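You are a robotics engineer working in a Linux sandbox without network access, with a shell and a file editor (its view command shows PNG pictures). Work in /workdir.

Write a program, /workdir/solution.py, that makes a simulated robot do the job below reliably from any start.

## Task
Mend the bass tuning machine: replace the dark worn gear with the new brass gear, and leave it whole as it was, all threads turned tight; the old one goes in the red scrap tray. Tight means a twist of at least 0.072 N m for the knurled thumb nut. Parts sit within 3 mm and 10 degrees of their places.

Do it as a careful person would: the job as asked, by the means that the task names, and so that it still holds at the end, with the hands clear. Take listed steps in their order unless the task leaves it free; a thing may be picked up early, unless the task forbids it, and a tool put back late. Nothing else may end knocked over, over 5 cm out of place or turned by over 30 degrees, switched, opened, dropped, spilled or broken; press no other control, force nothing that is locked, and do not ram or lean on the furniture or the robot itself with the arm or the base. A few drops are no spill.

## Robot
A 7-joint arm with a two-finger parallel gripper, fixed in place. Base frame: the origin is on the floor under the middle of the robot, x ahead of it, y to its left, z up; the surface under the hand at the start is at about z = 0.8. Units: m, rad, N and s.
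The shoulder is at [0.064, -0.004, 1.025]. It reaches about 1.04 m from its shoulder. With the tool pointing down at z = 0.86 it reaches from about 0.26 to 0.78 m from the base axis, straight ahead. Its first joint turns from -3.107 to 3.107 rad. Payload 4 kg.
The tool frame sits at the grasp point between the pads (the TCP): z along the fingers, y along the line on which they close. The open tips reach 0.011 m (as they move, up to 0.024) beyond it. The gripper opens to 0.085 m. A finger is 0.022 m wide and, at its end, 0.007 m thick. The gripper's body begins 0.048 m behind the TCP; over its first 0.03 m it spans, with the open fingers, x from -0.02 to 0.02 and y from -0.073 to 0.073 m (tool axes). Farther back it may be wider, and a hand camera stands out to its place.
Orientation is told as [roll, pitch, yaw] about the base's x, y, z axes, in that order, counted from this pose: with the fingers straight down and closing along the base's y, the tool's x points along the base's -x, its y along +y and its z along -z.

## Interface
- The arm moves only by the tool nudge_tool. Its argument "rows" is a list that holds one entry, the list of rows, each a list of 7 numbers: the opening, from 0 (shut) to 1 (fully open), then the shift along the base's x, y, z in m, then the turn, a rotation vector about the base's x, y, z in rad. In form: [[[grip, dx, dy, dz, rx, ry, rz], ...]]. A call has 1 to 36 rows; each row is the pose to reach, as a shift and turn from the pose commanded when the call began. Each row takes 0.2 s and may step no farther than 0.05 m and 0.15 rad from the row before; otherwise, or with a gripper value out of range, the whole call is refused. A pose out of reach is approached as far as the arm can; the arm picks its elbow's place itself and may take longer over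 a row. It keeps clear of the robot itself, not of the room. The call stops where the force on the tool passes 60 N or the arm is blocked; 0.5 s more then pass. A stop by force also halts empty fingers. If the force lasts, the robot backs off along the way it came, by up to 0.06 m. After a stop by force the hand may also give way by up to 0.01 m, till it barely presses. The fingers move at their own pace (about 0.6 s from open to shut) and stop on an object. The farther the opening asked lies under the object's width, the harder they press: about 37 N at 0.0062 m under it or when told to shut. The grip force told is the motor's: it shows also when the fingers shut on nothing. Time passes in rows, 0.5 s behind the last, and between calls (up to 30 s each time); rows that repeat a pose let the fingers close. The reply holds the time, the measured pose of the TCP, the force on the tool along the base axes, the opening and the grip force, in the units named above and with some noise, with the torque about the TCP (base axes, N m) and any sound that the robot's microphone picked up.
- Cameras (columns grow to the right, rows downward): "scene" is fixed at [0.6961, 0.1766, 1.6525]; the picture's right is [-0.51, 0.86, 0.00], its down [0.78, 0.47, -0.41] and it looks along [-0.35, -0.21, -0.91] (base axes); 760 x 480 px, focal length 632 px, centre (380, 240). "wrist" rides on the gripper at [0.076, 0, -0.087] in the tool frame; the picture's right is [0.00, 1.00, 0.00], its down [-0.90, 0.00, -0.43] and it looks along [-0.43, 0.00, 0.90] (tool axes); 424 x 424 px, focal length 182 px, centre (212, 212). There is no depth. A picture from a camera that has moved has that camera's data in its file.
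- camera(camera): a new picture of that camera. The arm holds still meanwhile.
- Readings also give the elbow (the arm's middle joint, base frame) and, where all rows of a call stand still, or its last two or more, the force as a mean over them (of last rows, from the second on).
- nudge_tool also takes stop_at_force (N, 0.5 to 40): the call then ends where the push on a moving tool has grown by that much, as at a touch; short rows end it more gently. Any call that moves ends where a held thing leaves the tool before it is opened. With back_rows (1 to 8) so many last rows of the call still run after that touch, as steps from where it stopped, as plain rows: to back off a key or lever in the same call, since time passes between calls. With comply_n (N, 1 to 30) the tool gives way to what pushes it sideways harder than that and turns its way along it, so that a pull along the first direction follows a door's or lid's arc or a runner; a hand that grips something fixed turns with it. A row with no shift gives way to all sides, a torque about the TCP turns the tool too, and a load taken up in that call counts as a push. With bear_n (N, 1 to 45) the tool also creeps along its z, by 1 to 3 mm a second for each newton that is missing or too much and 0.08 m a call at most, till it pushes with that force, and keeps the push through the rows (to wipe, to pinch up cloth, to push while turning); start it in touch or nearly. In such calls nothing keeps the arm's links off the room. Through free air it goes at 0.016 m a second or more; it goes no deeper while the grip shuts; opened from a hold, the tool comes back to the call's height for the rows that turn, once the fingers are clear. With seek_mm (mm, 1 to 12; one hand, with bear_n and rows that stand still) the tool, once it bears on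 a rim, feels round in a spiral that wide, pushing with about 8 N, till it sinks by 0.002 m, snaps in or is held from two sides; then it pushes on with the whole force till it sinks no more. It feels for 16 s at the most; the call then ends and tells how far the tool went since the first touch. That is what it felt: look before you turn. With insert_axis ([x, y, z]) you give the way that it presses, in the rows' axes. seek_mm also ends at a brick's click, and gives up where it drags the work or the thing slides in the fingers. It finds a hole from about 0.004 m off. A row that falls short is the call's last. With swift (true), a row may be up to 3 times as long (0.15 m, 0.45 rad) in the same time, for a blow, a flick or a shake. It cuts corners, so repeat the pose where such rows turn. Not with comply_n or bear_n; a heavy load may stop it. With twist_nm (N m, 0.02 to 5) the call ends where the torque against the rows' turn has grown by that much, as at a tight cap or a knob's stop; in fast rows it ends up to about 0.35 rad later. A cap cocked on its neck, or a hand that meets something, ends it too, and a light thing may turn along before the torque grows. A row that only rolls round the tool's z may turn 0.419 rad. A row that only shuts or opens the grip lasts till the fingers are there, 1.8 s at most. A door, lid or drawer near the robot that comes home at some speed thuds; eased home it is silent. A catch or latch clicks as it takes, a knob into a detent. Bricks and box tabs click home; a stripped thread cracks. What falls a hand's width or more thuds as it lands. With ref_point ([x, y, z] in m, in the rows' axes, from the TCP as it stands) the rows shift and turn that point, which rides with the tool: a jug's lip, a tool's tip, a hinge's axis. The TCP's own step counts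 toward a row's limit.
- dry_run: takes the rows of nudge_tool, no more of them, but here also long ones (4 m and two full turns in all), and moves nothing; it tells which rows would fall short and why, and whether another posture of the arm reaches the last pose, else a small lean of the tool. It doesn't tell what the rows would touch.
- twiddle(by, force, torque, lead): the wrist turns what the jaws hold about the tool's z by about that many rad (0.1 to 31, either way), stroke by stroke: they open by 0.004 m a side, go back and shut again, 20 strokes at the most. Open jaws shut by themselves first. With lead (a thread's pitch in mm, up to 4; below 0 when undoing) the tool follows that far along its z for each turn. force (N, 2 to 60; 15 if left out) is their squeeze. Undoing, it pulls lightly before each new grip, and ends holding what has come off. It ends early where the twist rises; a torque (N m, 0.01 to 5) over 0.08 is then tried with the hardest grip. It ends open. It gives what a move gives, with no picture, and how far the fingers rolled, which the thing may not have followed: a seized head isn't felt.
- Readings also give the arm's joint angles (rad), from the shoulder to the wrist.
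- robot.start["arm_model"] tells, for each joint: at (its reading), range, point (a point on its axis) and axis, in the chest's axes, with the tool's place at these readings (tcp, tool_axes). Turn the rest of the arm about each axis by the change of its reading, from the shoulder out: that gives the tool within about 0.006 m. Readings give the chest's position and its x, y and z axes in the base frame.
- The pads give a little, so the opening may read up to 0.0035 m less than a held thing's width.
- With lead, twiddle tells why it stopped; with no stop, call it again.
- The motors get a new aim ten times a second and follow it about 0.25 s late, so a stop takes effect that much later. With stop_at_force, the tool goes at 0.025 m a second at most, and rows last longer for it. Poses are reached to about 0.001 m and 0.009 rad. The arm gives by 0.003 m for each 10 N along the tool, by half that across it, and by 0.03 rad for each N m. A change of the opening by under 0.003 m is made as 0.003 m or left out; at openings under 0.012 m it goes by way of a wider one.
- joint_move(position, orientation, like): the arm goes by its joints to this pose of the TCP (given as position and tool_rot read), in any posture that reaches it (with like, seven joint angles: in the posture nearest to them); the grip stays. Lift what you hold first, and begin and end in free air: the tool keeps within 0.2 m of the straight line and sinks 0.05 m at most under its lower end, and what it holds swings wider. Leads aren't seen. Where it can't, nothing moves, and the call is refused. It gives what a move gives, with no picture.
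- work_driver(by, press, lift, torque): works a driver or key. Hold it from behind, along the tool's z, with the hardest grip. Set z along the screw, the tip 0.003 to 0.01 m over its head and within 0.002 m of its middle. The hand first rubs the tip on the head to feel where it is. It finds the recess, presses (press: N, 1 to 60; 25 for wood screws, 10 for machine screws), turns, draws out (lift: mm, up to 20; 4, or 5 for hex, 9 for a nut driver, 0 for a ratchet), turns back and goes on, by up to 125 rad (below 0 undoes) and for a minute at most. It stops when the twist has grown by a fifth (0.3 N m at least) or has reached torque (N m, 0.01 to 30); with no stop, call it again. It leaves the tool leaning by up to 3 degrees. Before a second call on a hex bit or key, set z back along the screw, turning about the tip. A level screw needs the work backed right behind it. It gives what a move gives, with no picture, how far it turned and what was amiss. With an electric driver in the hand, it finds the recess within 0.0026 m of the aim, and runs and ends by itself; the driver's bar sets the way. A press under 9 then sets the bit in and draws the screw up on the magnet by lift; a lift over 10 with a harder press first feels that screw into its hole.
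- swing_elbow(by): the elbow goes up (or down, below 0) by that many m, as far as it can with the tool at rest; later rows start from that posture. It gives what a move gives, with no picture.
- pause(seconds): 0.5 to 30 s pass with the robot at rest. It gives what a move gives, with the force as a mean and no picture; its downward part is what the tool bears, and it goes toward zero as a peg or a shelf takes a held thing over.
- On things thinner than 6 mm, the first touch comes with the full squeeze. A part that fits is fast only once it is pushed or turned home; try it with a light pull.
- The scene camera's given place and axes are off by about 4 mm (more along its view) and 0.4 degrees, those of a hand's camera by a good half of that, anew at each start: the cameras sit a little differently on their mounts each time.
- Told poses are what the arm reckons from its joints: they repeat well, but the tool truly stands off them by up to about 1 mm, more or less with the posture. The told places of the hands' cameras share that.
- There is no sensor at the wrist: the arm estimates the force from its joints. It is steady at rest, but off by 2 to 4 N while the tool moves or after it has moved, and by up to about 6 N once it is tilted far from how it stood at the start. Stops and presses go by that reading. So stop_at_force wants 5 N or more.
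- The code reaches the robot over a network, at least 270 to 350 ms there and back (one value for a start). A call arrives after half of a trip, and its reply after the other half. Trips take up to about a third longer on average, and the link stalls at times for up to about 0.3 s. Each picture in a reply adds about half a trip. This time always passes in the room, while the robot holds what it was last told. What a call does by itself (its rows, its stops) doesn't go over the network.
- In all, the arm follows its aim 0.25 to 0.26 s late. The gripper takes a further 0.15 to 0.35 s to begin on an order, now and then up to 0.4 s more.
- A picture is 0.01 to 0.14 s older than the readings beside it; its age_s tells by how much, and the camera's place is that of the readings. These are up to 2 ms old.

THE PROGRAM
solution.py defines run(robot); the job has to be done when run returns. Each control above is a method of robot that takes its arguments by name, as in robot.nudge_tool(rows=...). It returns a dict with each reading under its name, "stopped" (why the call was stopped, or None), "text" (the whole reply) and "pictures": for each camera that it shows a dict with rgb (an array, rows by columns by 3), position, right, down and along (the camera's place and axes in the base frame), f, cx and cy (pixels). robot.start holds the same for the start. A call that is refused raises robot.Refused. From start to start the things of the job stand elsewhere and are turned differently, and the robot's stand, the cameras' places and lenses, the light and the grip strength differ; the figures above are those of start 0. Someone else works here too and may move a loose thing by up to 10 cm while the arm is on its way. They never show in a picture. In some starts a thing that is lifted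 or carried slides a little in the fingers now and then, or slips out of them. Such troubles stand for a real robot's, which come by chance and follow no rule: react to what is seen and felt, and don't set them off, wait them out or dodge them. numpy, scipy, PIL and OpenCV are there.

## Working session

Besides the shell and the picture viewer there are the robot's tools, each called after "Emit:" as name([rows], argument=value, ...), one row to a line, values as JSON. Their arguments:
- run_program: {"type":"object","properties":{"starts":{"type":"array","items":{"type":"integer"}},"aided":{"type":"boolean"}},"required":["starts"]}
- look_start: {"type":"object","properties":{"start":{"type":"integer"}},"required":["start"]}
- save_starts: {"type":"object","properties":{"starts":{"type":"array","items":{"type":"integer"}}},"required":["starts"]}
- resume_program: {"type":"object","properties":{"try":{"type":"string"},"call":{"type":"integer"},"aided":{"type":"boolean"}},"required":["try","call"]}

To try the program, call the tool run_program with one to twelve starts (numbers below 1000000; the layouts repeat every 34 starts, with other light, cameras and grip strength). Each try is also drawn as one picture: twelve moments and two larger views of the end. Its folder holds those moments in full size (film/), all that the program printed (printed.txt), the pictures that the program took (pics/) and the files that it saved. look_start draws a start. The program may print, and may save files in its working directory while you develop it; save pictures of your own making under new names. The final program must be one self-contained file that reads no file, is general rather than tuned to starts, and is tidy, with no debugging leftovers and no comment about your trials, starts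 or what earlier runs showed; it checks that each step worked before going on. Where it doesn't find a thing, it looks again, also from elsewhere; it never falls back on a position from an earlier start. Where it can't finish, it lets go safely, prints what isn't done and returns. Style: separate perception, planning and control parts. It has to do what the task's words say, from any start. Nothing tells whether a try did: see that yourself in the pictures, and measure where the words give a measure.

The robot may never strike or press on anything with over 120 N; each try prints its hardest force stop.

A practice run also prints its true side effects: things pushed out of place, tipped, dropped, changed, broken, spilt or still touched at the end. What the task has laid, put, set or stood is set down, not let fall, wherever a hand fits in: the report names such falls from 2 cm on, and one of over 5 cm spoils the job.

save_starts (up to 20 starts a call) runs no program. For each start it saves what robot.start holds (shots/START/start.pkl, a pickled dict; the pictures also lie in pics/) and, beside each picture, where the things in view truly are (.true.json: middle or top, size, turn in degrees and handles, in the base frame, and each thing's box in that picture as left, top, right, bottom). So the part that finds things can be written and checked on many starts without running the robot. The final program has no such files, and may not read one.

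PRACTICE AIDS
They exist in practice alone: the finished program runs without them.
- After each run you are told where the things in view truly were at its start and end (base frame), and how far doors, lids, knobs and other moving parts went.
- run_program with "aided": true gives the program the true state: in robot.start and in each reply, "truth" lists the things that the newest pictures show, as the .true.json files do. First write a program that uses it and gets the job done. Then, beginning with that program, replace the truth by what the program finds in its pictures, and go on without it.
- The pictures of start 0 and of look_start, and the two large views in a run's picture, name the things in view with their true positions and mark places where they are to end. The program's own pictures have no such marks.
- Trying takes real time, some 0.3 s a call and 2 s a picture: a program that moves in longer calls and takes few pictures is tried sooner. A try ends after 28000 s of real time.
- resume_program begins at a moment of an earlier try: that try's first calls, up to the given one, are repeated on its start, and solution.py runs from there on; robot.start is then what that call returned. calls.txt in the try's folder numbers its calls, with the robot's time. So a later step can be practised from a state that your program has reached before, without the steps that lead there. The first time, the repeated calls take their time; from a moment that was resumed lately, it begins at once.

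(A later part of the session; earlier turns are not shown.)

View /workdir/view/b.png

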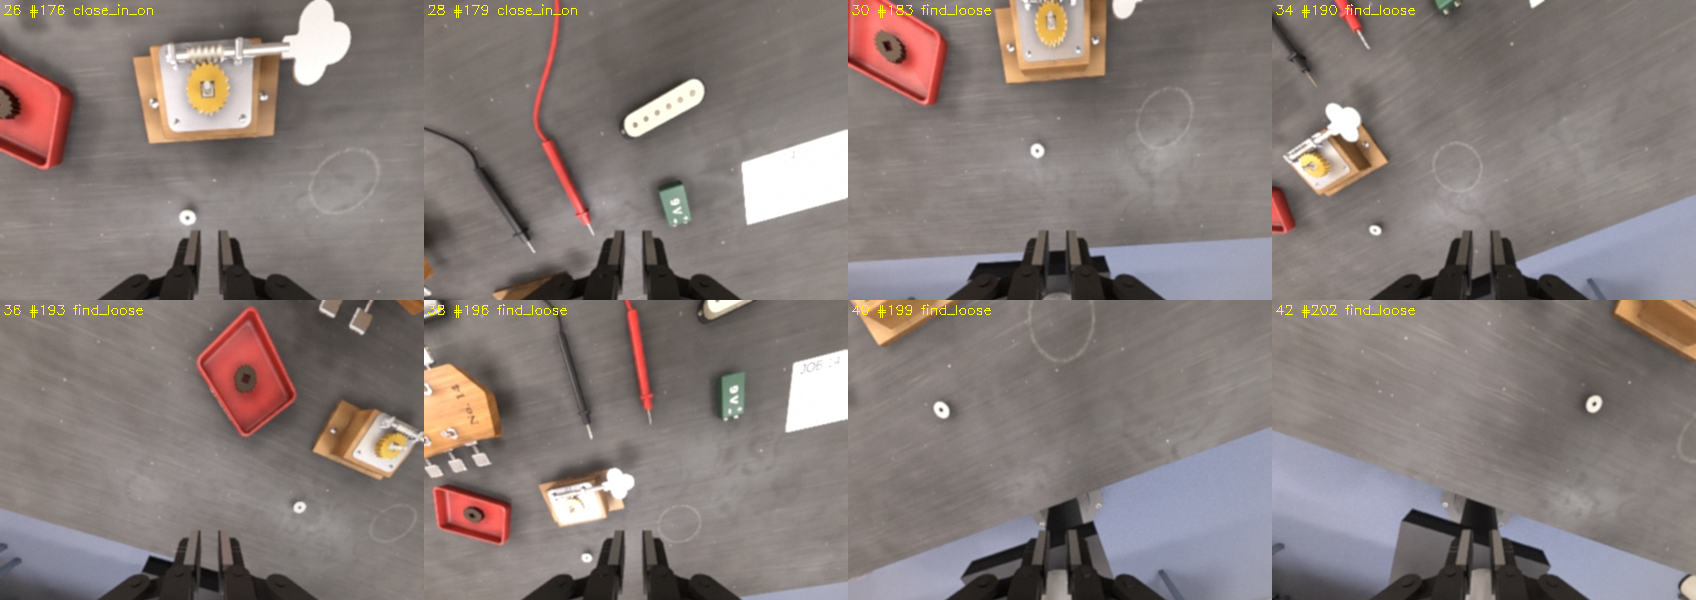

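View /workdir/view/c.png

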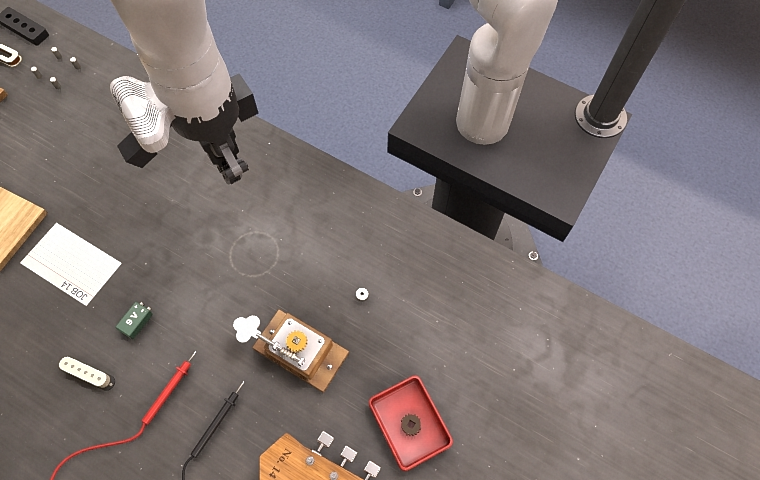

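```bash
cd /workdir; wc -l src/*.py; cat dev/build.sh dev/inj.sh; cat src/a_model.py src/b_perception.py
```

```text
   96 src/a_model.py
  396 src/b_perception.py
  194 src/c_planning.py
  657 src/d_control.py
   83 src/z_dev.py
 1426 total
#!/bin/bash
cd /workdir/src
if [ "$1" = final ]; then cat a_*.py b_*.py c_*.py d_*.py > ../solution.py; else cat a_*.py b_*.py c_*.py d_*.py z_dev.py > ../solution.py; fi
python -c "compile(open('../solution.py').read(),'s','exec')" && wc -l ../solution.py
#!/bin/bash
/workdir/dev/build.sh; sed -i "s/^_INJECT = 0/_INJECT = $1/" /workdir/solution.py
"""Mend a bass tuning machine: swap its worn gear for the new brass one.

The thumb nut and the washer come off and are set aside, the worn gear goes into the scrap
tray, and the new gear, the washer and the nut go back on; the nut is then turned tight.

The file has four parts: the things' shapes, perception, planning and control.
Units are m, rad and N. The machine's own frame has its origin on the bench under the post,
u toward the worm and v to the left of that.
"""
from dataclasses import dataclass, replace
from enum import Enum
from itertools import chain, product

import cv2
import numpy as np
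from scipy.ndimage import gaussian_filter1d, map_coordinates, maximum_filter
from scipy.optimize import least_squares
from scipy.spatial import cKDTree
from scipy.spatial.transform import Rotation


# ======================================================================================
# Shapes of the things and of the robot
# ======================================================================================

@dataclass(frozen=True)
class Part:
    """A ring-shaped part of the stack on the post."""
    name: str
    radius: float       # half-way up the teeth or the knurl
    bore: float         # half the width of the hole
    height: float
    seat: float         # height of its underside over the bench when it is fitted
    width: float        # what the jaws read when they hold it
    square: bool = False
    dark: bool = False

    @property
    def top(self):
        return self.seat + self.height


OLD_GEAR = Part('worn gear', 0.013, 0.0045, 0.009, 0.044, 0.0275, square=True, dark=True)
NEW_GEAR = Part('brass gear', 0.013, 0.0045, 0.009, 0.044, 0.0275, square=True)
WASHER = Part('washer', 0.0095, 0.003, 0.006, 0.053, 0.0189)
NUT = Part('thumb nut', 0.009, 0.0025, 0.011, 0.059, 0.0179)

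NOMINAL_BENCH = 0.8
BASE = (0.0324, 0.0586, 0.006)      # the machine's wooden foot: half u, half v, height
BLOCK = (0.0277, 0.035, 0.040)      # the wooden block on it
PLATE = (0.023, 0.030, 0.043)       # the steel plate on the block
KEY = (0.0195, -0.068, 0.050)       # middle of the clover key: u, v, height
TRAY_FLOOR, TRAY_RIM = 0.004, 0.020

SHOULDER = np.array([0.06, 0.0, 1.025])
FULL_OPENING = 0.085
TIP_REACH = 0.0237                  # how far the nearly shut finger tips reach past the TCP
CAMERA_SIDE, CAMERA_UP = 0.076, 0.087


def unit(angle):
    return np.stack([np.cos(angle), np.sin(angle)], -1)


def wrap(angle, period=2 * np.pi):
    return (angle + period / 2) % period - period / 2


def turned(points, angle):
    """Points in the plane, turned about the origin."""
    points = np.asarray(points, float)
    return points[..., :1] * unit(angle) + points[..., 1:2] * unit(angle + np.pi / 2)


def at_height(xy, z):
    xy = np.asarray(xy, float)
    return np.concatenate([xy, np.broadcast_to(z, xy.shape[:-1])[..., None]], -1)


@dataclass(frozen=True)
class Machine:
    """Where the tuning machine stands."""
    post: np.ndarray
    heading: float
    bench: float

    def to_world(self, uv):
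        return self.post + turned(uv, self.heading)

    def to_local(self, xy):
        return turned(np.asarray(xy)[..., :2] - self.post, -self.heading)

    def covers(self, xy, box):
        return np.all(np.abs(self.to_local(xy)) < box[:2])


# ======================================================================================
# Perception
# ======================================================================================

@dataclass(frozen=True)
class Grid:
    """A square patch of a level plane; rows run along x and columns along y."""
    centre: np.ndarray
    half: float
    cell: float

    @property
    def middle(self):
        return int(round(self.half / self.cell))

    def points(self):
        steps = np.arange(-self.middle, self.middle + 1) * self.cell
        return self.centre + np.stack(np.meshgrid(steps, steps, indexing='ij'), -1)

    def place(self, index):
        return self.centre + (np.asarray(index) - self.middle) * self.cell

    def lookup(self, values, xy):
        index = np.rint((xy - self.centre) / self.cell).astype(int) + self.middle
        index = index.clip(0, 2 * self.middle)
        return values[index[..., 0], index[..., 1]]


class View:
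    """A picture with its camera, and colour channels measured against the bench's grey."""

    def __init__(self, picture, mount_error=np.zeros(6), on_wrist=False):
        self.told_position = np.array(picture['position'], float)
        self.told_axes = np.array([picture[k] for k in ('right', 'down', 'along')], float)
        self.focal = picture['f']
        self.middle = np.array([picture['cx'], picture['cy']]) - 0.5
        self.correct(mount_error)
        rgb = picture['rgb'].astype(np.float32)
        red, green, blue = np.moveaxis((rgb + 6) / (self._bench_colour(rgb) + 6), -1, 0)
        warm, yellow = np.log(red / green), np.log(green / blue)
        self.light = np.log((red + green) / 2)
        self.warmth = red - blue
        self.red = np.clip((warm - 2 * np.abs(yellow) - 0.05) / 0.1, 0, 1)
        self.wood = np.clip((np.minimum(warm, yellow) - 0.03) / 0.08, 0, 1) * (1 - self.red)
        self.brown = (self.wood * np.clip((0.15 - self.light) / 0.2, 0, 1)
                      * np.clip((0.28 - yellow) / 0.08, 0, 1))
        self.tint = np.hypot(warm, yellow)
        self.bare = np.float32((self.tint < 0.1) & (self.light > -0.7) & (self.light < 0.5))
        self.unhidden = np.ones_like(self.light)
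        if on_wrist:
            self.unhidden[int(self.middle[1] + 0.05 * self.focal):] = 0     # the fingers' rows

    def showing(self, part):
        """The channel in which this part's face stands out as bright."""
        return 0.5 * self.brown if part.dark else self.light

    def correct(self, mount_error):
        """Allow for the camera's shift and turn on its mount, both in its own axes."""
        self.position = self.told_position + mount_error[:3] @ self.told_axes
        self.axes = Rotation.from_rotvec(mount_error[3:]).as_matrix() @ self.told_axes

    def _bench_colour(self, rgb):
        """The commonest colour at bench height in the arm's working range."""
        xy = Grid(SHOULDER[:2], 0.75, 0.01).points()
        near = np.linalg.norm(xy - SHOULDER[:2], axis=-1)
        points = at_height(xy[(near > 0.3) & (near < 0.75) & (xy[..., 0] > 0.1)], NOMINAL_BENCH)
        pixels = self.project(points)
        inside = ((pixels > 0) & (pixels < np.array(rgb.shape[1::-1]) - 1)).all(-1)
        if inside.sum() < 50:
            return np.median(rgb.reshape(-1, 3), 0)
        columns, rows = np.unique(np.rint(pixels[inside]).astype(int), axis=0).T
        colours = rgb[rows, columns] + 1
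        level = colours.mean(1)
        plain = (level > 45) & (level < 190) & (np.ptp(colours, axis=1) < 0.25 * level)
        colours = colours[plain] if plain.sum() > 20 else colours
        level = colours.mean(1, keepdims=True)
        return (np.median(colours / level, 0) * np.median(level)).astype(np.float32)

    def project(self, points):
        local = (points - self.position) @ self.axes.T
        return self.middle + self.focal * local[..., :2] / np.maximum(local[..., 2:], 1e-3)

    def sample(self, channel, points, outside=0.0):
        pixels = np.moveaxis(self.project(points), -1, 0)[::-1]
        return map_coordinates(channel, pixels, order=1, cval=outside)

    def plan(self, channel, grid, z, outside=0.0):
        """The channel as it would look from straight above if all were at height z."""
        return self.sample(channel, at_height(grid.points(), z), outside)


def find_edges(view, channel, points, normals, reach):
    """Along each level normal: the offset and steepness (per mm) of the sharpest rise."""
    step = 0.0002
    offsets = np.arange(-reach, reach + step / 2, step)
    lines = points[:, None] + offsets[:, None] * at_height(normals, 0.0)[:, None]
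    slope = gaussian_filter1d(view.sample(channel, lines), 3, axis=1, order=1, mode='nearest')
    peak = slope.argmax(1).clip(1, len(offsets) - 2)
    before, best, after = (slope[np.arange(len(points)), peak + k] for k in (-1, 0, 1))
    fraction = np.clip(0.5 * (before - after) / np.minimum(before - 2 * best + after, -1e-9), -1, 1)
    return offsets[peak] + step * fraction, best * 0.001 / step


def strongest_peaks(score, grid, spacing, least, most=6):
    """Indices of the best local maxima of a score map."""
    crest = (score == maximum_filter(score, int(spacing / grid.cell) | 1)) & (score >= least)
    chosen = []
    for index in sorted(np.argwhere(crest), key=lambda i: -score[tuple(i)]):
        if all(np.linalg.norm(index - other) * grid.cell > spacing / 2 for other in chosen):
            chosen.append(index)
            if len(chosen) == most:
                break
    return chosen


# ---- The machine ----

def spot_machines(view, bench, centre, radius):
    """Rough poses of whatever looks like the machine near centre, best first."""
    grid = Grid(centre, radius + 0.11, 0.004)
    bright = np.clip(view.light / 0.4, 0, 1) * (1 - np.maximum(view.wood, view.red))
    layers = [view.plan(view.wood, grid, bench + BASE[2]),
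              view.plan(view.wood, grid, bench + PLATE[2], outside=1.0),
              view.plan(bright, grid, bench + KEY[2])]
    offsets = Grid(np.zeros(2), 0.11, grid.cell).points()
    headings = np.radians(np.arange(0, 360, 6))
    scores = []
    for heading in headings:
        local = turned(offsets, -heading)
        u, v = np.abs(local[..., 0]), np.abs(local[..., 1])
        beyond = np.maximum(u - BASE[0], v - BASE[1])
        from_key = np.linalg.norm(local - KEY[:2], axis=-1)
        foot = (u < BASE[0] - 0.003) & (v > BLOCK[1] + 0.003) & (v < BASE[1] - 0.003)
        around = (beyond > 0.008) & (beyond < 0.02)
        plate = (u < PLATE[0] - 0.003) & (v < PLATE[1] - 0.003)
        key, by_key = from_key < 0.012, (from_key > 0.024) & (from_key < 0.03) & (v > -KEY[1])
        kernels = [foot / foot.sum() - around / around.sum(), -0.7 * plate / plate.sum(),
                   0.5 * (key / key.sum() - by_key / by_key.sum())]
        scores.append(sum(cv2.filter2D(layer, -1, kernel.astype(np.float32))
                          for layer, kernel in zip(layers, kernels)))
    best, best_heading = np.max(scores, 0), headings[np.argmax(scores, 0)]
    best[np.linalg.norm(grid.points() - centre, axis=-1) > radius] = 0
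    return [Machine(grid.place(i), best_heading[tuple(i)], bench)
            for i in strongest_peaks(best, grid, 0.1, 0.7, most=2)]


def machine_outline(machine):
    """Points on the machine's wooden edges, with level normals that point onto the wood."""
    lines = [((-PLATE[0], -0.024), (-PLATE[0], 0.024), PLATE[2], (-1, 0), 14)]
    for side in (-1, 1):
        foot_end, plate_end = side * BASE[1], side * PLATE[1]
        lines += [((-0.016, plate_end), (0.008, plate_end), PLATE[2], (0, side), 10),
                  ((-0.026, foot_end), (0.004, foot_end), BASE[2], (0, -side), 10),
                  ((-BASE[0], side * 0.047), (-BASE[0], side * 0.054), BASE[2], (1, 0), 4)]
    lines += [((0.008, BASE[1]), (0.026, BASE[1]), BASE[2], (0, -1), 6),
              ((BASE[0], 0.047), (BASE[0], 0.054), BASE[2], (-1, 0), 4),
              ((-BLOCK[0], -0.031), (-BLOCK[0], 0.031), BLOCK[2], (1, 0), 14)]
    points = np.vstack([at_height(machine.to_world(np.linspace(a, b, n)), machine.bench + z)
                        for a, b, z, _, n in lines])
    normals = np.vstack([np.tile(normal, (n, 1)) for *_, normal, n in lines])
    return points, turned(normals, machine.heading)


def measure_machine(views, guess):
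    """Fit the machine's pose and the wrist camera's mount error to views from several sides.

    Returns both, and the share of the outline that was found where the fit puts it.
    """
    usual_error = 0.004

    def posed(x):
        for view in views:
            view.correct(x[3:])
        return Machine(x[:2], x[2], guess.bench)

    def misses(x, edges):
        points, _ = machine_outline(posed(x))
        return np.concatenate([((view.project(points) - pixels) * across).sum(1)[sharp]
                               for view, (pixels, across, sharp) in zip(views, edges)])

    x = np.r_[guess.post, guess.heading, np.zeros(6)]
    for reach in (0.008, 0.005, 0.003, 0.002, 0.002):
        points, normals = machine_outline(posed(x))
        edges = []
        for view in views:
            offset, steepness = find_edges(view, view.warmth, points, normals, reach)
            found = points + at_height(offset[:, None] * normals, 0.0)
            pixels = view.project(found)
            along = view.project(found + at_height(1e-4 * turned(normals, np.pi / 2), 0.0)) - pixels
            across = turned(along, np.pi / 2) / np.linalg.norm(along, axis=1, keepdims=True)
            edges.append((pixels, across, steepness > 0.05))
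        x = least_squares(lambda x: np.r_[np.arcsinh(misses(x, edges) / 0.3) / 2, x[3:] / usual_error],
                          x, x_scale=1e-3).x
    share = (np.abs(misses(x, edges)) < 0.8).sum() / (len(views) * len(points))
    return posed(x), x[3:], share


# ---- The loose parts ----

Lie = Enum('Lie', 'FLAT ON_RIM OVERTURNED')


@dataclass(frozen=True)
class Sighting:
    """A part as it was seen."""
    xy: np.ndarray
    support: float          # the height of what it rests on
    score: float
    turn: float = 0.0       # of a square bore; on its rim, the way that its underside faces
    lie: Lie = Lie.FLAT


def spot_rings(view, part, centre, half, support, least):
    """Sightings of rings like this part that lie flat at the height support, best first."""
    z = support + part.height
    grid = Grid(np.asarray(centre[:2]), half + 0.02, 0.001)
    light = cv2.GaussianBlur(view.plan(view.showing(part), grid, z), (0, 0), 0.7)
    rim_gap, bore_gap = (0.003, 0.003) if part.square else (0.002, 0.002)

    def shifted(offset):
        shift = np.float32([[1, 0, -offset[1] / grid.cell], [0, 1, -offset[0] / grid.cell]])
        return cv2.warpAffine(light, shift, light.shape[::-1], borderMode=cv2.BORDER_REPLICATE)

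    points = grid.points()
    slant = (points - view.position[:2]) / (view.position[2] - z)
    rim, bore = [], []
    for direction in unit(np.arange(16) * np.pi / 8):
        face = shifted(direction * (part.radius - rim_gap))
        wall = np.maximum(-slant @ direction, 0) * part.height
        spots = points + direction * (part.radius + rim_gap + wall[..., None])
        rim.append(np.clip((face - grid.lookup(light, spots)) / 0.25, -1, 1))
        hole = shifted(direction * (part.bore + bore_gap)) - shifted(direction * part.bore * 0.3)
        bore.append(np.clip(hole / 0.2, -1, 1))
    rim, bore = np.mean(rim, 0), np.mean(bore, 0)
    score = cv2.GaussianBlur(rim * (0.6 + 0.4 * bore), (0, 0), 0.7) * (rim > 0)
    score[np.abs(points - grid.centre).max(-1) > half] = 0
    return [Sighting(grid.place(i), support, score[tuple(i)])
            for i in strongest_peaks(score, grid, 2 * part.radius, least)]


def measure_ring(view, part, sighting):
    """Sharpen a sighting by the edges of the ring's top face."""
    top, turn = at_height(sighting.xy, sighting.support + part.height), sighting.turn
    light = np.exp(view.showing(part))
    directions = unit(np.arange(88) * np.pi / 44)
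    for reach in (0.003, 0.002, 0.002):
        slant = (top[:2] - view.position[:2]) / (view.position[2] - top[2])
        clear = directions[directions @ slant * part.height > -0.001]
        rim = top + at_height(clear * part.radius, 0.0)
        offsets, steepness = find_edges(view, light, rim, -clear, reach)
        rows = [np.c_[clear, np.ones(len(clear)), np.zeros(len(clear))]]
        values, weights = [-offsets], [steepness > 0.3 * np.median(steepness)]
        if part.square:
            turn = bore_turn(view, part, top, light)
            normals = np.repeat(unit(turn + np.arange(4) * np.pi / 2), 9, 0)
            spread = np.tile(np.linspace(-0.0025, 0.0025, 9), 4)[:, None]
            edge = normals * part.bore + spread * turned(normals, np.pi / 2)
        else:
            normals = directions[::2]
            edge = normals * part.bore
        offsets, steepness = find_edges(view, light, top + at_height(edge, 0.0), normals, reach)
        rows.append(np.c_[normals, np.zeros(len(normals)), np.ones(len(normals))])
        values.append(offsets)
        weights.append(steepness > 0.3 * np.median(steepness))
        rows, values, weights = (np.concatenate(a) for a in (rows, values, weights))
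        fit = least_squares(lambda x: np.r_[np.arcsinh((rows @ x - values)[weights] / 0.0008),
                                            x[2:] / 0.0003], np.zeros(4), x_scale=1e-3)
        top[:2] += fit.x[:2]
    return replace(sighting, xy=top[:2], turn=turn)


def bore_turn(view, part, top, light):
    """The direction of a side of the square bore, from its four-fold pattern of light."""
    angles = np.arange(72) * np.pi / 36
    rings = np.linspace(0.9, 1.6, 8)[:, None, None] * part.bore * unit(angles)
    profile = view.sample(light, top + at_height(rings, 0.0)).mean(0)
    return np.angle((profile * np.exp(4j * angles)).sum()) / 4


def spot_standing(view, part, centre, half, support, least):
    """Sightings of lone strips on the bare bench that look like this part on its rim, best first."""
    grid, z = Grid(np.asarray(centre[:2]), half + 0.02, 0.001), support + 1.5 * part.radius
    contrast = cv2.morphologyEx(view.plan(view.showing(part), grid, z), cv2.MORPH_TOPHAT, disc(0.008, grid))
    mask = cv2.morphologyEx((contrast > 0.27).astype(np.uint8), cv2.MORPH_CLOSE, disc(0.001, grid))
    _, labels, boxes, _ = cv2.connectedComponentsWithStats(cv2.morphologyEx(mask, cv2.MORPH_OPEN, disc(0.001, grid)))
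    sizes = boxes[:, 4] * grid.cell ** 2 / (2 * part.radius * part.height)
    sightings = []
    for label in np.flatnonzero((sizes > 0.5) & (sizes < 2.0)):
        points = grid.place(np.argwhere(labels == label))
        middle = points.mean(0)
        spreads, axes = np.linalg.eigh(np.cov(points.T))
        thickness, length = np.sqrt(12 * spreads)
        across, along = ((points - middle) @ axes).T
        to_collar = axes[:, 0] * (1 if np.mean(across * along ** 2) < 0 else -1)    # the shorter side
        around = at_height(middle + (part.radius + 0.007) * unit(np.arange(24) * np.pi / 12), z)
        score = (view.sample(view.bare, around).mean()
                 - np.hypot(thickness - part.height, 0.7 * (length - 2 * part.radius)) / 0.06)
        if score > least and length > 1.3 * thickness and np.abs(middle - grid.centre).max() < half:
            sightings.append(Sighting(middle, support, score, np.arctan2(*to_collar[::-1]), Lie.ON_RIM))
    return sorted(sightings, key=lambda s: -s.score)


# ---- The tray and whatever else stands about ----

def disc(radius, grid):
    size = 2 * int(round(radius / grid.cell)) + 1
    return cv2.getStructuringElement(cv2.MORPH_ELLIPSE, (size, size))


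def spot_trays(view, machine):
    """Places near the machine with a broad patch of plain red, best first."""
    grid = Grid(machine.post, 0.45, 0.003)
    red = view.plan(view.red, grid, machine.bench + TRAY_RIM / 2)
    score = cv2.GaussianBlur(red, (0, 0), 0.014 / grid.cell)
    score[np.linalg.norm(grid.points() - machine.post, axis=-1) > 0.4] = 0
    return [grid.place(i) for i in strongest_peaks(score, grid, 0.1, 0.4, most=3)]


def measure_tray(view, machine, near):
    """The outline of as much of the tray as shows from above, or None."""
    grid = Grid(near, 0.15, 0.001)
    red = (view.plan(view.red * view.unhidden, grid, machine.bench + TRAY_RIM) > 0.5)
    red = cv2.morphologyEx(red.astype(np.uint8), cv2.MORPH_OPEN, disc(0.001, grid))
    outlines = []
    for contour in cv2.findContours(red, cv2.RETR_EXTERNAL, cv2.CHAIN_APPROX_SIMPLE)[0]:
        hull = cv2.convexHull(contour)
        short, long = np.sort(cv2.minAreaRect(hull)[1]) * grid.cell
        solid = cv2.contourArea(contour) > 0.6 * cv2.contourArea(hull)
        if solid and 0.03 < short < 0.1 and long < 0.13:
            outlines.append(grid.place(hull[:, 0, ::-1]))
    return min(outlines, key=lambda o: np.linalg.norm(o.mean(0) - near), default=None)


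def depth_inside(outline, xy):
    """How far a point lies inside an outline; below zero outside it."""
    return cv2.pointPolygonTest(np.float32(outline * 1000), tuple(xy * 1000.0), True) / 1000


def tray_still_there(view, machine, outline):
    """Whether the red that now shows about an outline lies within it."""
    grid = Grid(outline.mean(0), 0.1, 0.003)
    red = grid.points()[view.plan(view.red, grid, machine.bench + TRAY_RIM) > 0.5]
    depths = np.array([depth_inside(outline, xy) for xy in red])
    within, astray = (depths > -0.005).sum(), ((depths <= -0.005) & (depths > -0.03)).sum()
    return within > 30 and astray < 0.1 * within


def machine_boxes():
    """The machine as upright boxes: (u from, u to, v from, v to, height of top)."""
    return [(-BASE[0], BASE[0], -BASE[1], BASE[1], BASE[2]),
            (-BLOCK[0], BLOCK[0], -BLOCK[1], BLOCK[1], PLATE[2]),
            (0.013, 0.026, -0.055, 0.026, 0.054),
            (KEY[0] - 0.0195, KEY[0] + 0.0195, KEY[1] - 0.006, KEY[1] + 0.014, KEY[2]),
            (KEY[0] - 0.009, KEY[0] + 0.009, KEY[1] - 0.018, KEY[1], KEY[2]),
            (-0.010, 0.010, -0.010, 0.010, NUT.top)]


def find_obstacles(view, machine, centre, half):
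    """Points on the tops of all that stands on the bench around centre.

    The machine is known by its shape. The rest gets a height by its look: broad wood is the
    guitar, with pegs all round it; red is a tray, with walls round a free floor; bright metal
    stands higher than dark or coloured things.
    """
    grid = Grid(np.asarray(centre[:2]), half + 0.04, 0.002)
    unexplained = view.unhidden.copy()
    points = []
    for u0, u1, v0, v1, top in machine_boxes():
        steps = [np.linspace(a, b, int((b - a) / 0.003) + 2) for a, b in ((u0, u1), (v0, v1))]
        xy = machine.to_world(np.stack(np.meshgrid(*steps), -1).reshape(-1, 2))
        points.append(at_height(xy, machine.bench + top))
        corners = machine.to_world([(u, v) for u in (u0 - 0.003, u1 + 0.003)
                                    for v in (v0 - 0.003, v1 + 0.003)])
        under = top - 0.012 if v0 < -BASE[1] else 0.0
        pixels = view.project(np.vstack([at_height(corners, machine.bench + z)
                                         for z in (under, top)]))
        cv2.fillConvexPoly(unexplained, cv2.convexHull(np.int32(pixels.clip(-9999, 9999))), 0)

    def cells(mask, height, least_radius):
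        seen = view.plan(mask * unexplained, grid, machine.bench + height) > 0.5
        return cv2.morphologyEx(seen.astype(np.uint8), cv2.MORPH_OPEN, disc(least_radius, grid))

    _, labels, boxes, _ = cv2.connectedComponentsWithStats(cells(view.wood, 0.05, 0.002))
    broad = boxes[:, 2:4].max(1) * grid.cell > 0.04
    guitar = (broad[labels] & (labels > 0)).astype(np.uint8)
    low = ((view.tint > 0.16) | (view.light < -0.7)) & (view.red < 0.5)
    red = cv2.morphologyEx(cells(view.red, TRAY_RIM, 0.002), cv2.MORPH_CLOSE, disc(0.016, grid))
    walls = red - cv2.erode(red, disc(0.006, grid))
    layers = [(guitar, 0.06), (cv2.dilate(guitar, disc(0.026, grid)), 0.036),
              (cells((view.light > 0.55) & (view.tint < 0.16), 0.02, 0.002), 0.02),
              (cells(low, 0.015, 0.002), 0.018), (walls, TRAY_RIM)]
    points += [at_height(grid.points()[mask > 0], machine.bench + z) for mask, z in layers]
    points = np.vstack(points)
    return points[np.abs(points[:, :2] - grid.centre).max(1) <= half]
```

```bash
cd /workdir; cat src/c_planning.py src/z_dev.py
```

```text
# ======================================================================================
# Planning
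# ======================================================================================

TIP_GAP = 0.0015                    # finger tips end this far over a held part's underside
GRIP_HEIGHT = TIP_REACH + TIP_GAP   # so the TCP stands this far over that underside
ELBOW_ROOM = 0.011                  # how much wider than a part the jaws open to take it
TRAVEL = 0.105                      # TCP height over the bench at which a held part clears everything


@dataclass(frozen=True)
class Pose:
    """A pose of the TCP: turned by yaw about the vertical, then leaned by a level rotation vector."""
    position: np.ndarray
    yaw: float
    lean: np.ndarray

    @property
    def xy(self):
        return self.position[:2]

    @property
    def rotation(self):
        return Rotation.from_rotvec([*self.lean, 0]) * Rotation.from_rotvec([0, 0, self.yaw])

    @property
    def up(self):
        return self.rotation.apply([0, 0, 1])

    def backed_off(self, distance):
        return replace(self, position=self.position + distance * self.up)

    def at(self, z):
        return replace(self, position=at_height(self.xy, z))


def upright(xy, z, yaw):
    return Pose(at_height(xy, z), yaw, np.zeros(2))


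def azimuth(xy):
    return np.arctan2(xy[1] - SHOULDER[1], xy[0] - SHOULDER[0])


def easy_yaw(xy):
    """The yaw at which the last joint is in the middle of its range."""
    return azimuth(xy) + np.pi


def in_reach(pose):
    wrist = pose.position + 0.31 * pose.up
    return np.linalg.norm(wrist - SHOULDER) < 0.722 and np.linalg.norm(pose.xy - SHOULDER[:2]) > 0.22


def reaching(xy, z, yaw):
    """The pose at this place, leaned outward just as far as reaching it takes."""
    pose = upright(xy, z, yaw)
    for angle in np.arange(0, 0.5, 0.01):
        pose = replace(pose, lean=angle * unit(azimuth(xy) - np.pi / 2))
        if np.linalg.norm(pose.position + 0.31 * pose.up - SHOULDER) < 0.722:
            break
    return pose


def camera_over(xy, z, yaw=None):
    """The pose that puts the wrist camera at height z straight over a place."""
    yaw = easy_yaw(xy) if yaw is None else yaw
    return reaching(xy + CAMERA_SIDE * unit(yaw), z - CAMERA_UP, yaw)


def clearance(obstacles, pose, opening):
    """The least gap between the hand at this pose and the obstacles; below zero they overlap."""
    if not len(obstacles):
        return np.inf
    x, y, z = ((obstacles - pose.position) @ pose.rotation.as_matrix()).T
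    over_tips, half = z + TIP_REACH, opening / 2
    tiers = [(0.0, 0.0, 0.011, half + 0.008), (0.018, 0.0, 0.0135, half + 0.022),
             (0.036, 0.0, 0.0195, half + 0.034), (0.06, 0.0, 0.02, 0.073),
             (0.09, -0.03, 0.075, 0.073)]
    return min(np.maximum(np.maximum(np.abs(x - middle) - half_x, np.abs(y) - half_y),
                          start - over_tips).min() for start, middle, half_x, half_y in tiers)


def grasp_pose(xy, support, yaw, tilt=0.0, aside=0.0):
    """The pose that grips a part lying at xy, leaned by tilt about the line the jaws close on."""
    pose = Pose(at_height(xy + aside * unit(yaw), support), yaw, tilt * unit(yaw + np.pi / 2))
    tips = pose.position + [0, 0, TIP_GAP + 0.011 * np.sin(abs(tilt))]
    return replace(pose, position=tips + TIP_REACH * pose.up)


@dataclass(frozen=True)
class Grasp:
    pose: Pose
    tilt: float
    end_tilt: float         # the tilt at which to set the part down again
    true_to_post: bool      # the part can go from this grip straight onto the post


def ways_to_grip(part, sighting):
    """Yields cost, yaw, tilt, shift along the pads and end tilt of each grip worth weighing.

    A part that doesn't lie right is taken leaning to one side and set down leaning to the
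    other: that quarter turn stands an overturned one on its rim and lays a standing one flat.
    """
    easy = easy_yaw(sighting.xy)
    if sighting.lie is Lie.OVERTURNED:
        for turn in np.arange(-8, 9) * np.pi / 12:
            yield 1 - abs(np.sin(turn)), easy + turn, np.radians(50), -0.0034, -np.pi / 4
    elif sighting.lie is Lie.ON_RIM:
        for side, tilt in product((1, -1), np.linspace(0, 0.55, 6)):
            yaw = easy + wrap(sighting.turn + np.pi * (side > 0) - easy)
            yield 2 * (0.55 - tilt), yaw, side * tilt, -0.002 * side * tilt, -side * np.pi / 4
    else:
        first = easy + wrap(sighting.turn - easy, np.pi / 2) if part.square else easy
        for step, tilt, aside in product(range(-9, 10), np.arange(-9, 10) * 0.05, (0.0, -0.005, 0.005)):
            askew = tilt != 0 or aside != 0 or (part.square and step % 6 != 0)
            if part.height - TIP_GAP - 0.011 * np.sin(abs(tilt)) > 0.0027:
                yield askew + 2 * abs(tilt) + 60 * abs(aside), first + step * np.pi / 12, tilt, aside, tilt


def plan_grasp(part, sighting, obstacles):
    """The best way to take a loose part, or None if the hand fits nowhere."""
    distance = np.linalg.norm(obstacles[:, :2] - sighting.xy, axis=1)
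    own = (distance < part.radius + 0.006) & (obstacles[:, 2] < sighting.support + 0.021)
    obstacles = obstacles[~own & (obstacles[:, 2] > sighting.support + 0.001)]
    best, best_cost = None, np.inf
    for oddness, yaw, tilt, aside, end_tilt in ways_to_grip(part, sighting):
        twist = abs(yaw - easy_yaw(sighting.xy))
        cost = oddness + 0.1 * twist
        if cost >= best_cost or twist > 2.0:
            continue
        pose = grasp_pose(sighting.xy, sighting.support, yaw, tilt, aside)
        poses = [pose]
        if sighting.lie is Lie.OVERTURNED:
            poses.append(grasp_pose(sighting.xy, sighting.support, yaw, end_tilt))
        if all(in_reach(p.backed_off(0.04)) for p in poses):
            gap = min(clearance(obstacles, p, part.width + ELBOW_ROOM) for p in poses)
            cost += 100 * max(0.0, 0.008 - gap) + 1000 * max(0.0, 0.002 - gap)
            if gap > -0.002 and cost < best_cost:
                direct = sighting.lie is Lie.FLAT and oddness == 0
                best, best_cost = Grasp(pose, tilt, end_tilt, direct), cost
    return best


def plan_parking(view, machine, obstacles, avoid, tilt, wanted_room):
    """The pose at which to set a part down on the near side of the machine, or None."""
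    places = machine.to_world(Grid(np.array([-0.13, 0.0]), 0.22, 0.01).points().reshape(-1, 2))
    local = machine.to_local(places)
    reach = np.linalg.norm(places - SHOULDER[:2], axis=1)
    places = places[(local[:, 0] < -0.08) & (local[:, 0] > -0.2) & (reach > 0.33) & (reach < 0.68)]
    rims = at_height(places[:, None] + 0.035 * unit(np.arange(8) * np.pi / 4), machine.bench)
    places = places[(view.sample(view.unhidden, rims) > 0.5).all(1)]
    things = np.vstack([obstacles, at_height(np.reshape(avoid, (-1, 2)), machine.bench + 0.02)])
    room = cKDTree(things[:, :2]).query(places)[0]
    cost = np.linalg.norm(places - machine.post, axis=1) + 6 * np.maximum(0, wanted_room - room)
    for xy in places[[i for i in np.argsort(cost) if room[i] > 0.04]]:
        sideways = [easy_yaw(xy) + np.pi / 2, easy_yaw(xy) - np.pi / 2]
        for yaw in [machine.heading + np.pi] if abs(tilt) < 0.1 else sideways:
            pose = grasp_pose(xy, machine.bench, yaw, tilt)
            if in_reach(pose.at(machine.bench + TRAVEL)) and clearance(things, pose, 0.04) > 0.005:
                return pose
    return None


def plan_scrapping(outline, obstacles, machine):
    """The pose at which to let go of the worn gear in the tray, or None if it finds no room.

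    The gear goes down to the tray's floor where the fingers fit in beside it. Where the
    guitar overhangs too much of the tray for that, the finger tips stop just over the rim.
    """
    opening = OLD_GEAR.width + 0.006
    edge = np.vstack([np.linspace(a, b, int(np.linalg.norm(b - a) / 0.003) + 2)
                      for a, b in zip(outline, np.roll(outline, 1, 0))])
    middle = edge.mean(0)
    wall = at_height(edge + 0.003 * unit(np.arctan2(*(middle - edge).T[::-1])), machine.bench + TRAY_RIM)
    high = obstacles[obstacles[:, 2] > machine.bench + TRAY_RIM + 0.001]
    places = Grid(middle, 0.05, 0.002).points().reshape(-1, 2)
    inside = np.array([depth_inside(outline, xy) for xy in places]) - 0.016
    overhang = cKDTree(high[:, :2]).query(places)[0] - 0.014 if len(high) else np.inf
    room = np.minimum(inside, overhang)
    order = np.argsort(-room + 0.05 * np.linalg.norm(places - middle, axis=1))
    order = order[room[order] > -0.002][:40]
    for height, things, least in ((TRAY_FLOOR, np.vstack([high, wall]), 0.003),
                                  (TRAY_RIM, high, 0.001), (TRAY_RIM, high, -0.002)):
        for turn in (0.0, 0.4, -0.4, 0.8, -0.8):
            for xy in places[order]:
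                pose = reaching(xy, machine.bench + 0.07, machine.heading + np.pi + turn)
                lowest = machine.bench + height + 0.016 * np.linalg.norm(pose.lean)
                pose = pose.at(lowest).backed_off(GRIP_HEIGHT)
                if clearance(things, pose, opening) > least:
                    return pose
    return None




# ---- development harness (not part of the final file)
import pickle, traceback, functools, time as _time
_LOG = open('log.txt', 'w'); _SHOTS = []; _STACK = []; _N = [0]; _J = np.zeros(4)
_NAMES = dict(old='dark worn gear', new='new brass gear', washer='white thrust washer', nut='knurled thumb nut', tray='red scrap tray')
np.set_printoptions(precision=4, suppress=True, linewidth=200)
def _log(*a): _LOG.write(' '.join(map(str, a)) + '\n'); _LOG.flush()
def _short(x):
    if isinstance(x, Part): return x.name
    if isinstance(x, (View, Job)) or callable(x): return ''
    if isinstance(x, np.ndarray) and x.size > 6: return f'<{len(x)}>'
    if isinstance(x, (tuple, list)): return '[' + ' '.join(filter(None, map(_short, x))) + ']'
    if isinstance(x, float): return f'{x:.4f}'
    if isinstance(x, Sighting): return f'S({x.xy} {x.support:.4f} {np.degrees(x.turn):.0f} {x.score:.2f} {x.lie.name[:2]})'
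    if isinstance(x, Pose): return f'P({x.position} {x.yaw:.2f} {np.round(x.lean, 2)})'
    if isinstance(x, Grasp): return f'G({_short(x.pose)} {x.true_to_post})'
    if isinstance(x, Machine): return f'M({x.post} {np.degrees(x.heading):.1f} {x.bench:.4f})'
    return str(x)
def _trace(f, enter):
    @functools.wraps(f)
    def g(*a, **k):
        if enter: _log('>' * (len(_STACK) + 1), f.__name__, _short(a)); _STACK.append(f.__name__)
        try: r = f(*a, **k)
        except Exception as e: _log('!!', f.__name__, repr(e)); raise
        finally:
            if enter: _STACK.pop()
        if r is not None or not enter: _log('  =', f.__name__, _short(r))
        return r
    return g
for _n in [n for n in vars(Job) if callable(getattr(Job, n)) and n not in ('__init__', 'steps', 'rise', 'travel', 'look', 'look_down_on', 'survey', 'over_post', 'sightings', 'among_clutter', 'is_home')]: setattr(Job, _n, _trace(getattr(Job, _n), True))
for _n in [n for n in list(globals()) if n.startswith(('spot_', 'measure_', 'plan_'))]: globals()[_n] = _trace(globals()[_n], False)
_INJECT = 0
_JOBS = []; _init = Job.__init__
def _init2(self, robot): _init(self, robot); _JOBS.append(self)
Job.__init__ = _init2
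class _Spy:
    left = None; count = 0; rng = None
    def inject(s, k):
        if s.rng is None: s.rng = np.random.default_rng(int(s.start['pictures']['scene']['rgb'].sum()) + _INJECT)
        arm = _JOBS[-1].arm
        if arm.held is None or s.count >= 5: s.left = None; return False
        if s.left is None: s.left = int(s.rng.integers(3, 36)) if s.rng.random() < 0.6 else 10 ** 6
        rows = k['rows'][0]
        if 'bear_n' in k or 'start_thread' in _STACK or 'seek_seat' in _STACK or 'tip_over' in _STACK or rows[0][0] > 0 or np.abs(rows[-1][1:]).max() < 1e-4: return False
        if _INJECT > 100 and s.left < 1000:
            if s.left >= 0: s.left = -1; s.at = (s.rng.uniform(-0.012, 0.06), 'take_off' in _STACK)
            P = arm.aim.position + np.array(rows)[:, 1:4]; d = np.linalg.norm(P[:, :2] - _JOBS[-1].machine.post, axis=1)
            e = np.where(d > 0.003, d, (P[:, 2] - 0.905) * 0.5)
            hit = np.flatnonzero(e > s.at[0] if s.at[1] else e < s.at[0])
            if not len(hit) or d.min() > 0.1 and s.at[1]: return False
            goal = np.array(rows[hit[0]]); prev = np.array(rows[hit[0] - 1]) if hit[0] else np.zeros(7); e0 = e[hit[0] - 1] if hit[0] else (lambda d0: d0 if d0 > 0.003 else (arm.aim.position[2] - 0.905) * 0.5)(np.linalg.norm(arm.aim.xy - _JOBS[-1].machine.post))
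            f = np.clip((s.at[0] - e0) / (e[hit[0]] - e0 + 1e-9), 0, 1)
            rows = rows[:hit[0]] + [(prev + f * (goal - prev)).tolist()]; s.left = max(len(rows) - 2, 0)
        if s.left >= len(rows): s.left -= len(rows); return False
        n, s.left = s.left, None; s.count += 1
        rows = (rows + rows[-1:] * 12)[:n + 3]; rows = rows + rows[-1:] * 7
        rows = [[(arm.held.width + 0.008) / FULL_OPENING if n <= i < n + 4 else 0.0] + list(r[1:]) for i, r in enumerate(rows)]
        k.clear(); k['rows'] = [rows[-36:]]
        return True
    def __init__(s, r): s.r = r; s.start = r.start; s.Refused = r.Refused; s.last = r.start
    def __getattr__(s, name):
        def call(**k):
            inj = _INJECT and name == 'nudge_tool' and s.inject(k)
            r = getattr(s.r, name)(**k); _N[0] += 1
            if inj: r = dict(r, stopped='INJ the held thing left the tool')
            if name == 'camera':
                T = {t['name']: t for t in r.get('truth', [])}
                _SHOTS.append(dict(n=_N[0], tag=(_STACK or ['-'])[-1], cam=k['camera'], pic=r['pictures'][k['camera']], pos=s.last['position'], rot=s.last['tool_rot'], truth=T))
                _log(f'    #{_N[0]} SHOT{len(_SHOTS) - 1}', k['camera'], *[f"{a}{T[n]['centre']}/{T[n]['yaw']:.0f}/{T[n]['tilt']}" for a, n in _NAMES.items() if n in T])
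            elif name != 'dry_run':
                s.last = l = r; j = r['joint angles']; _J[:] = np.maximum(_J, np.abs([j[0] - azimuth(r['position']), j[2], j[4], j[6]])) if _N[0] > 1 else 0
                o = {a: b for a, b in k.items() if a != 'rows'}
                _log(f'    #{_N[0]}', name[:5], o or '', 't', l['time'], l['position'], l['tool_rot'], 'F', l['wrist_force'], 'w', l['gripper_width'], l['grasp_force'], l.get('fingers rolled', ''), (l['stopped'] or '')[:70], l.get('sound', ''))
            return r
        return call
_run = run
def run(robot):
    try:
        _spy = _Spy(robot); _run(_spy)
        if 'truth' in robot.start: _STACK.append('END'); _spy.camera(camera='wrist')
    except Exception: _log(traceback.format_exc()); print(traceback.format_exc()[-600:])
    finally: _log('JOINTS', _J.round(1)); pickle.dump(_SHOTS, open('shots.pkl', 'wb'))
```

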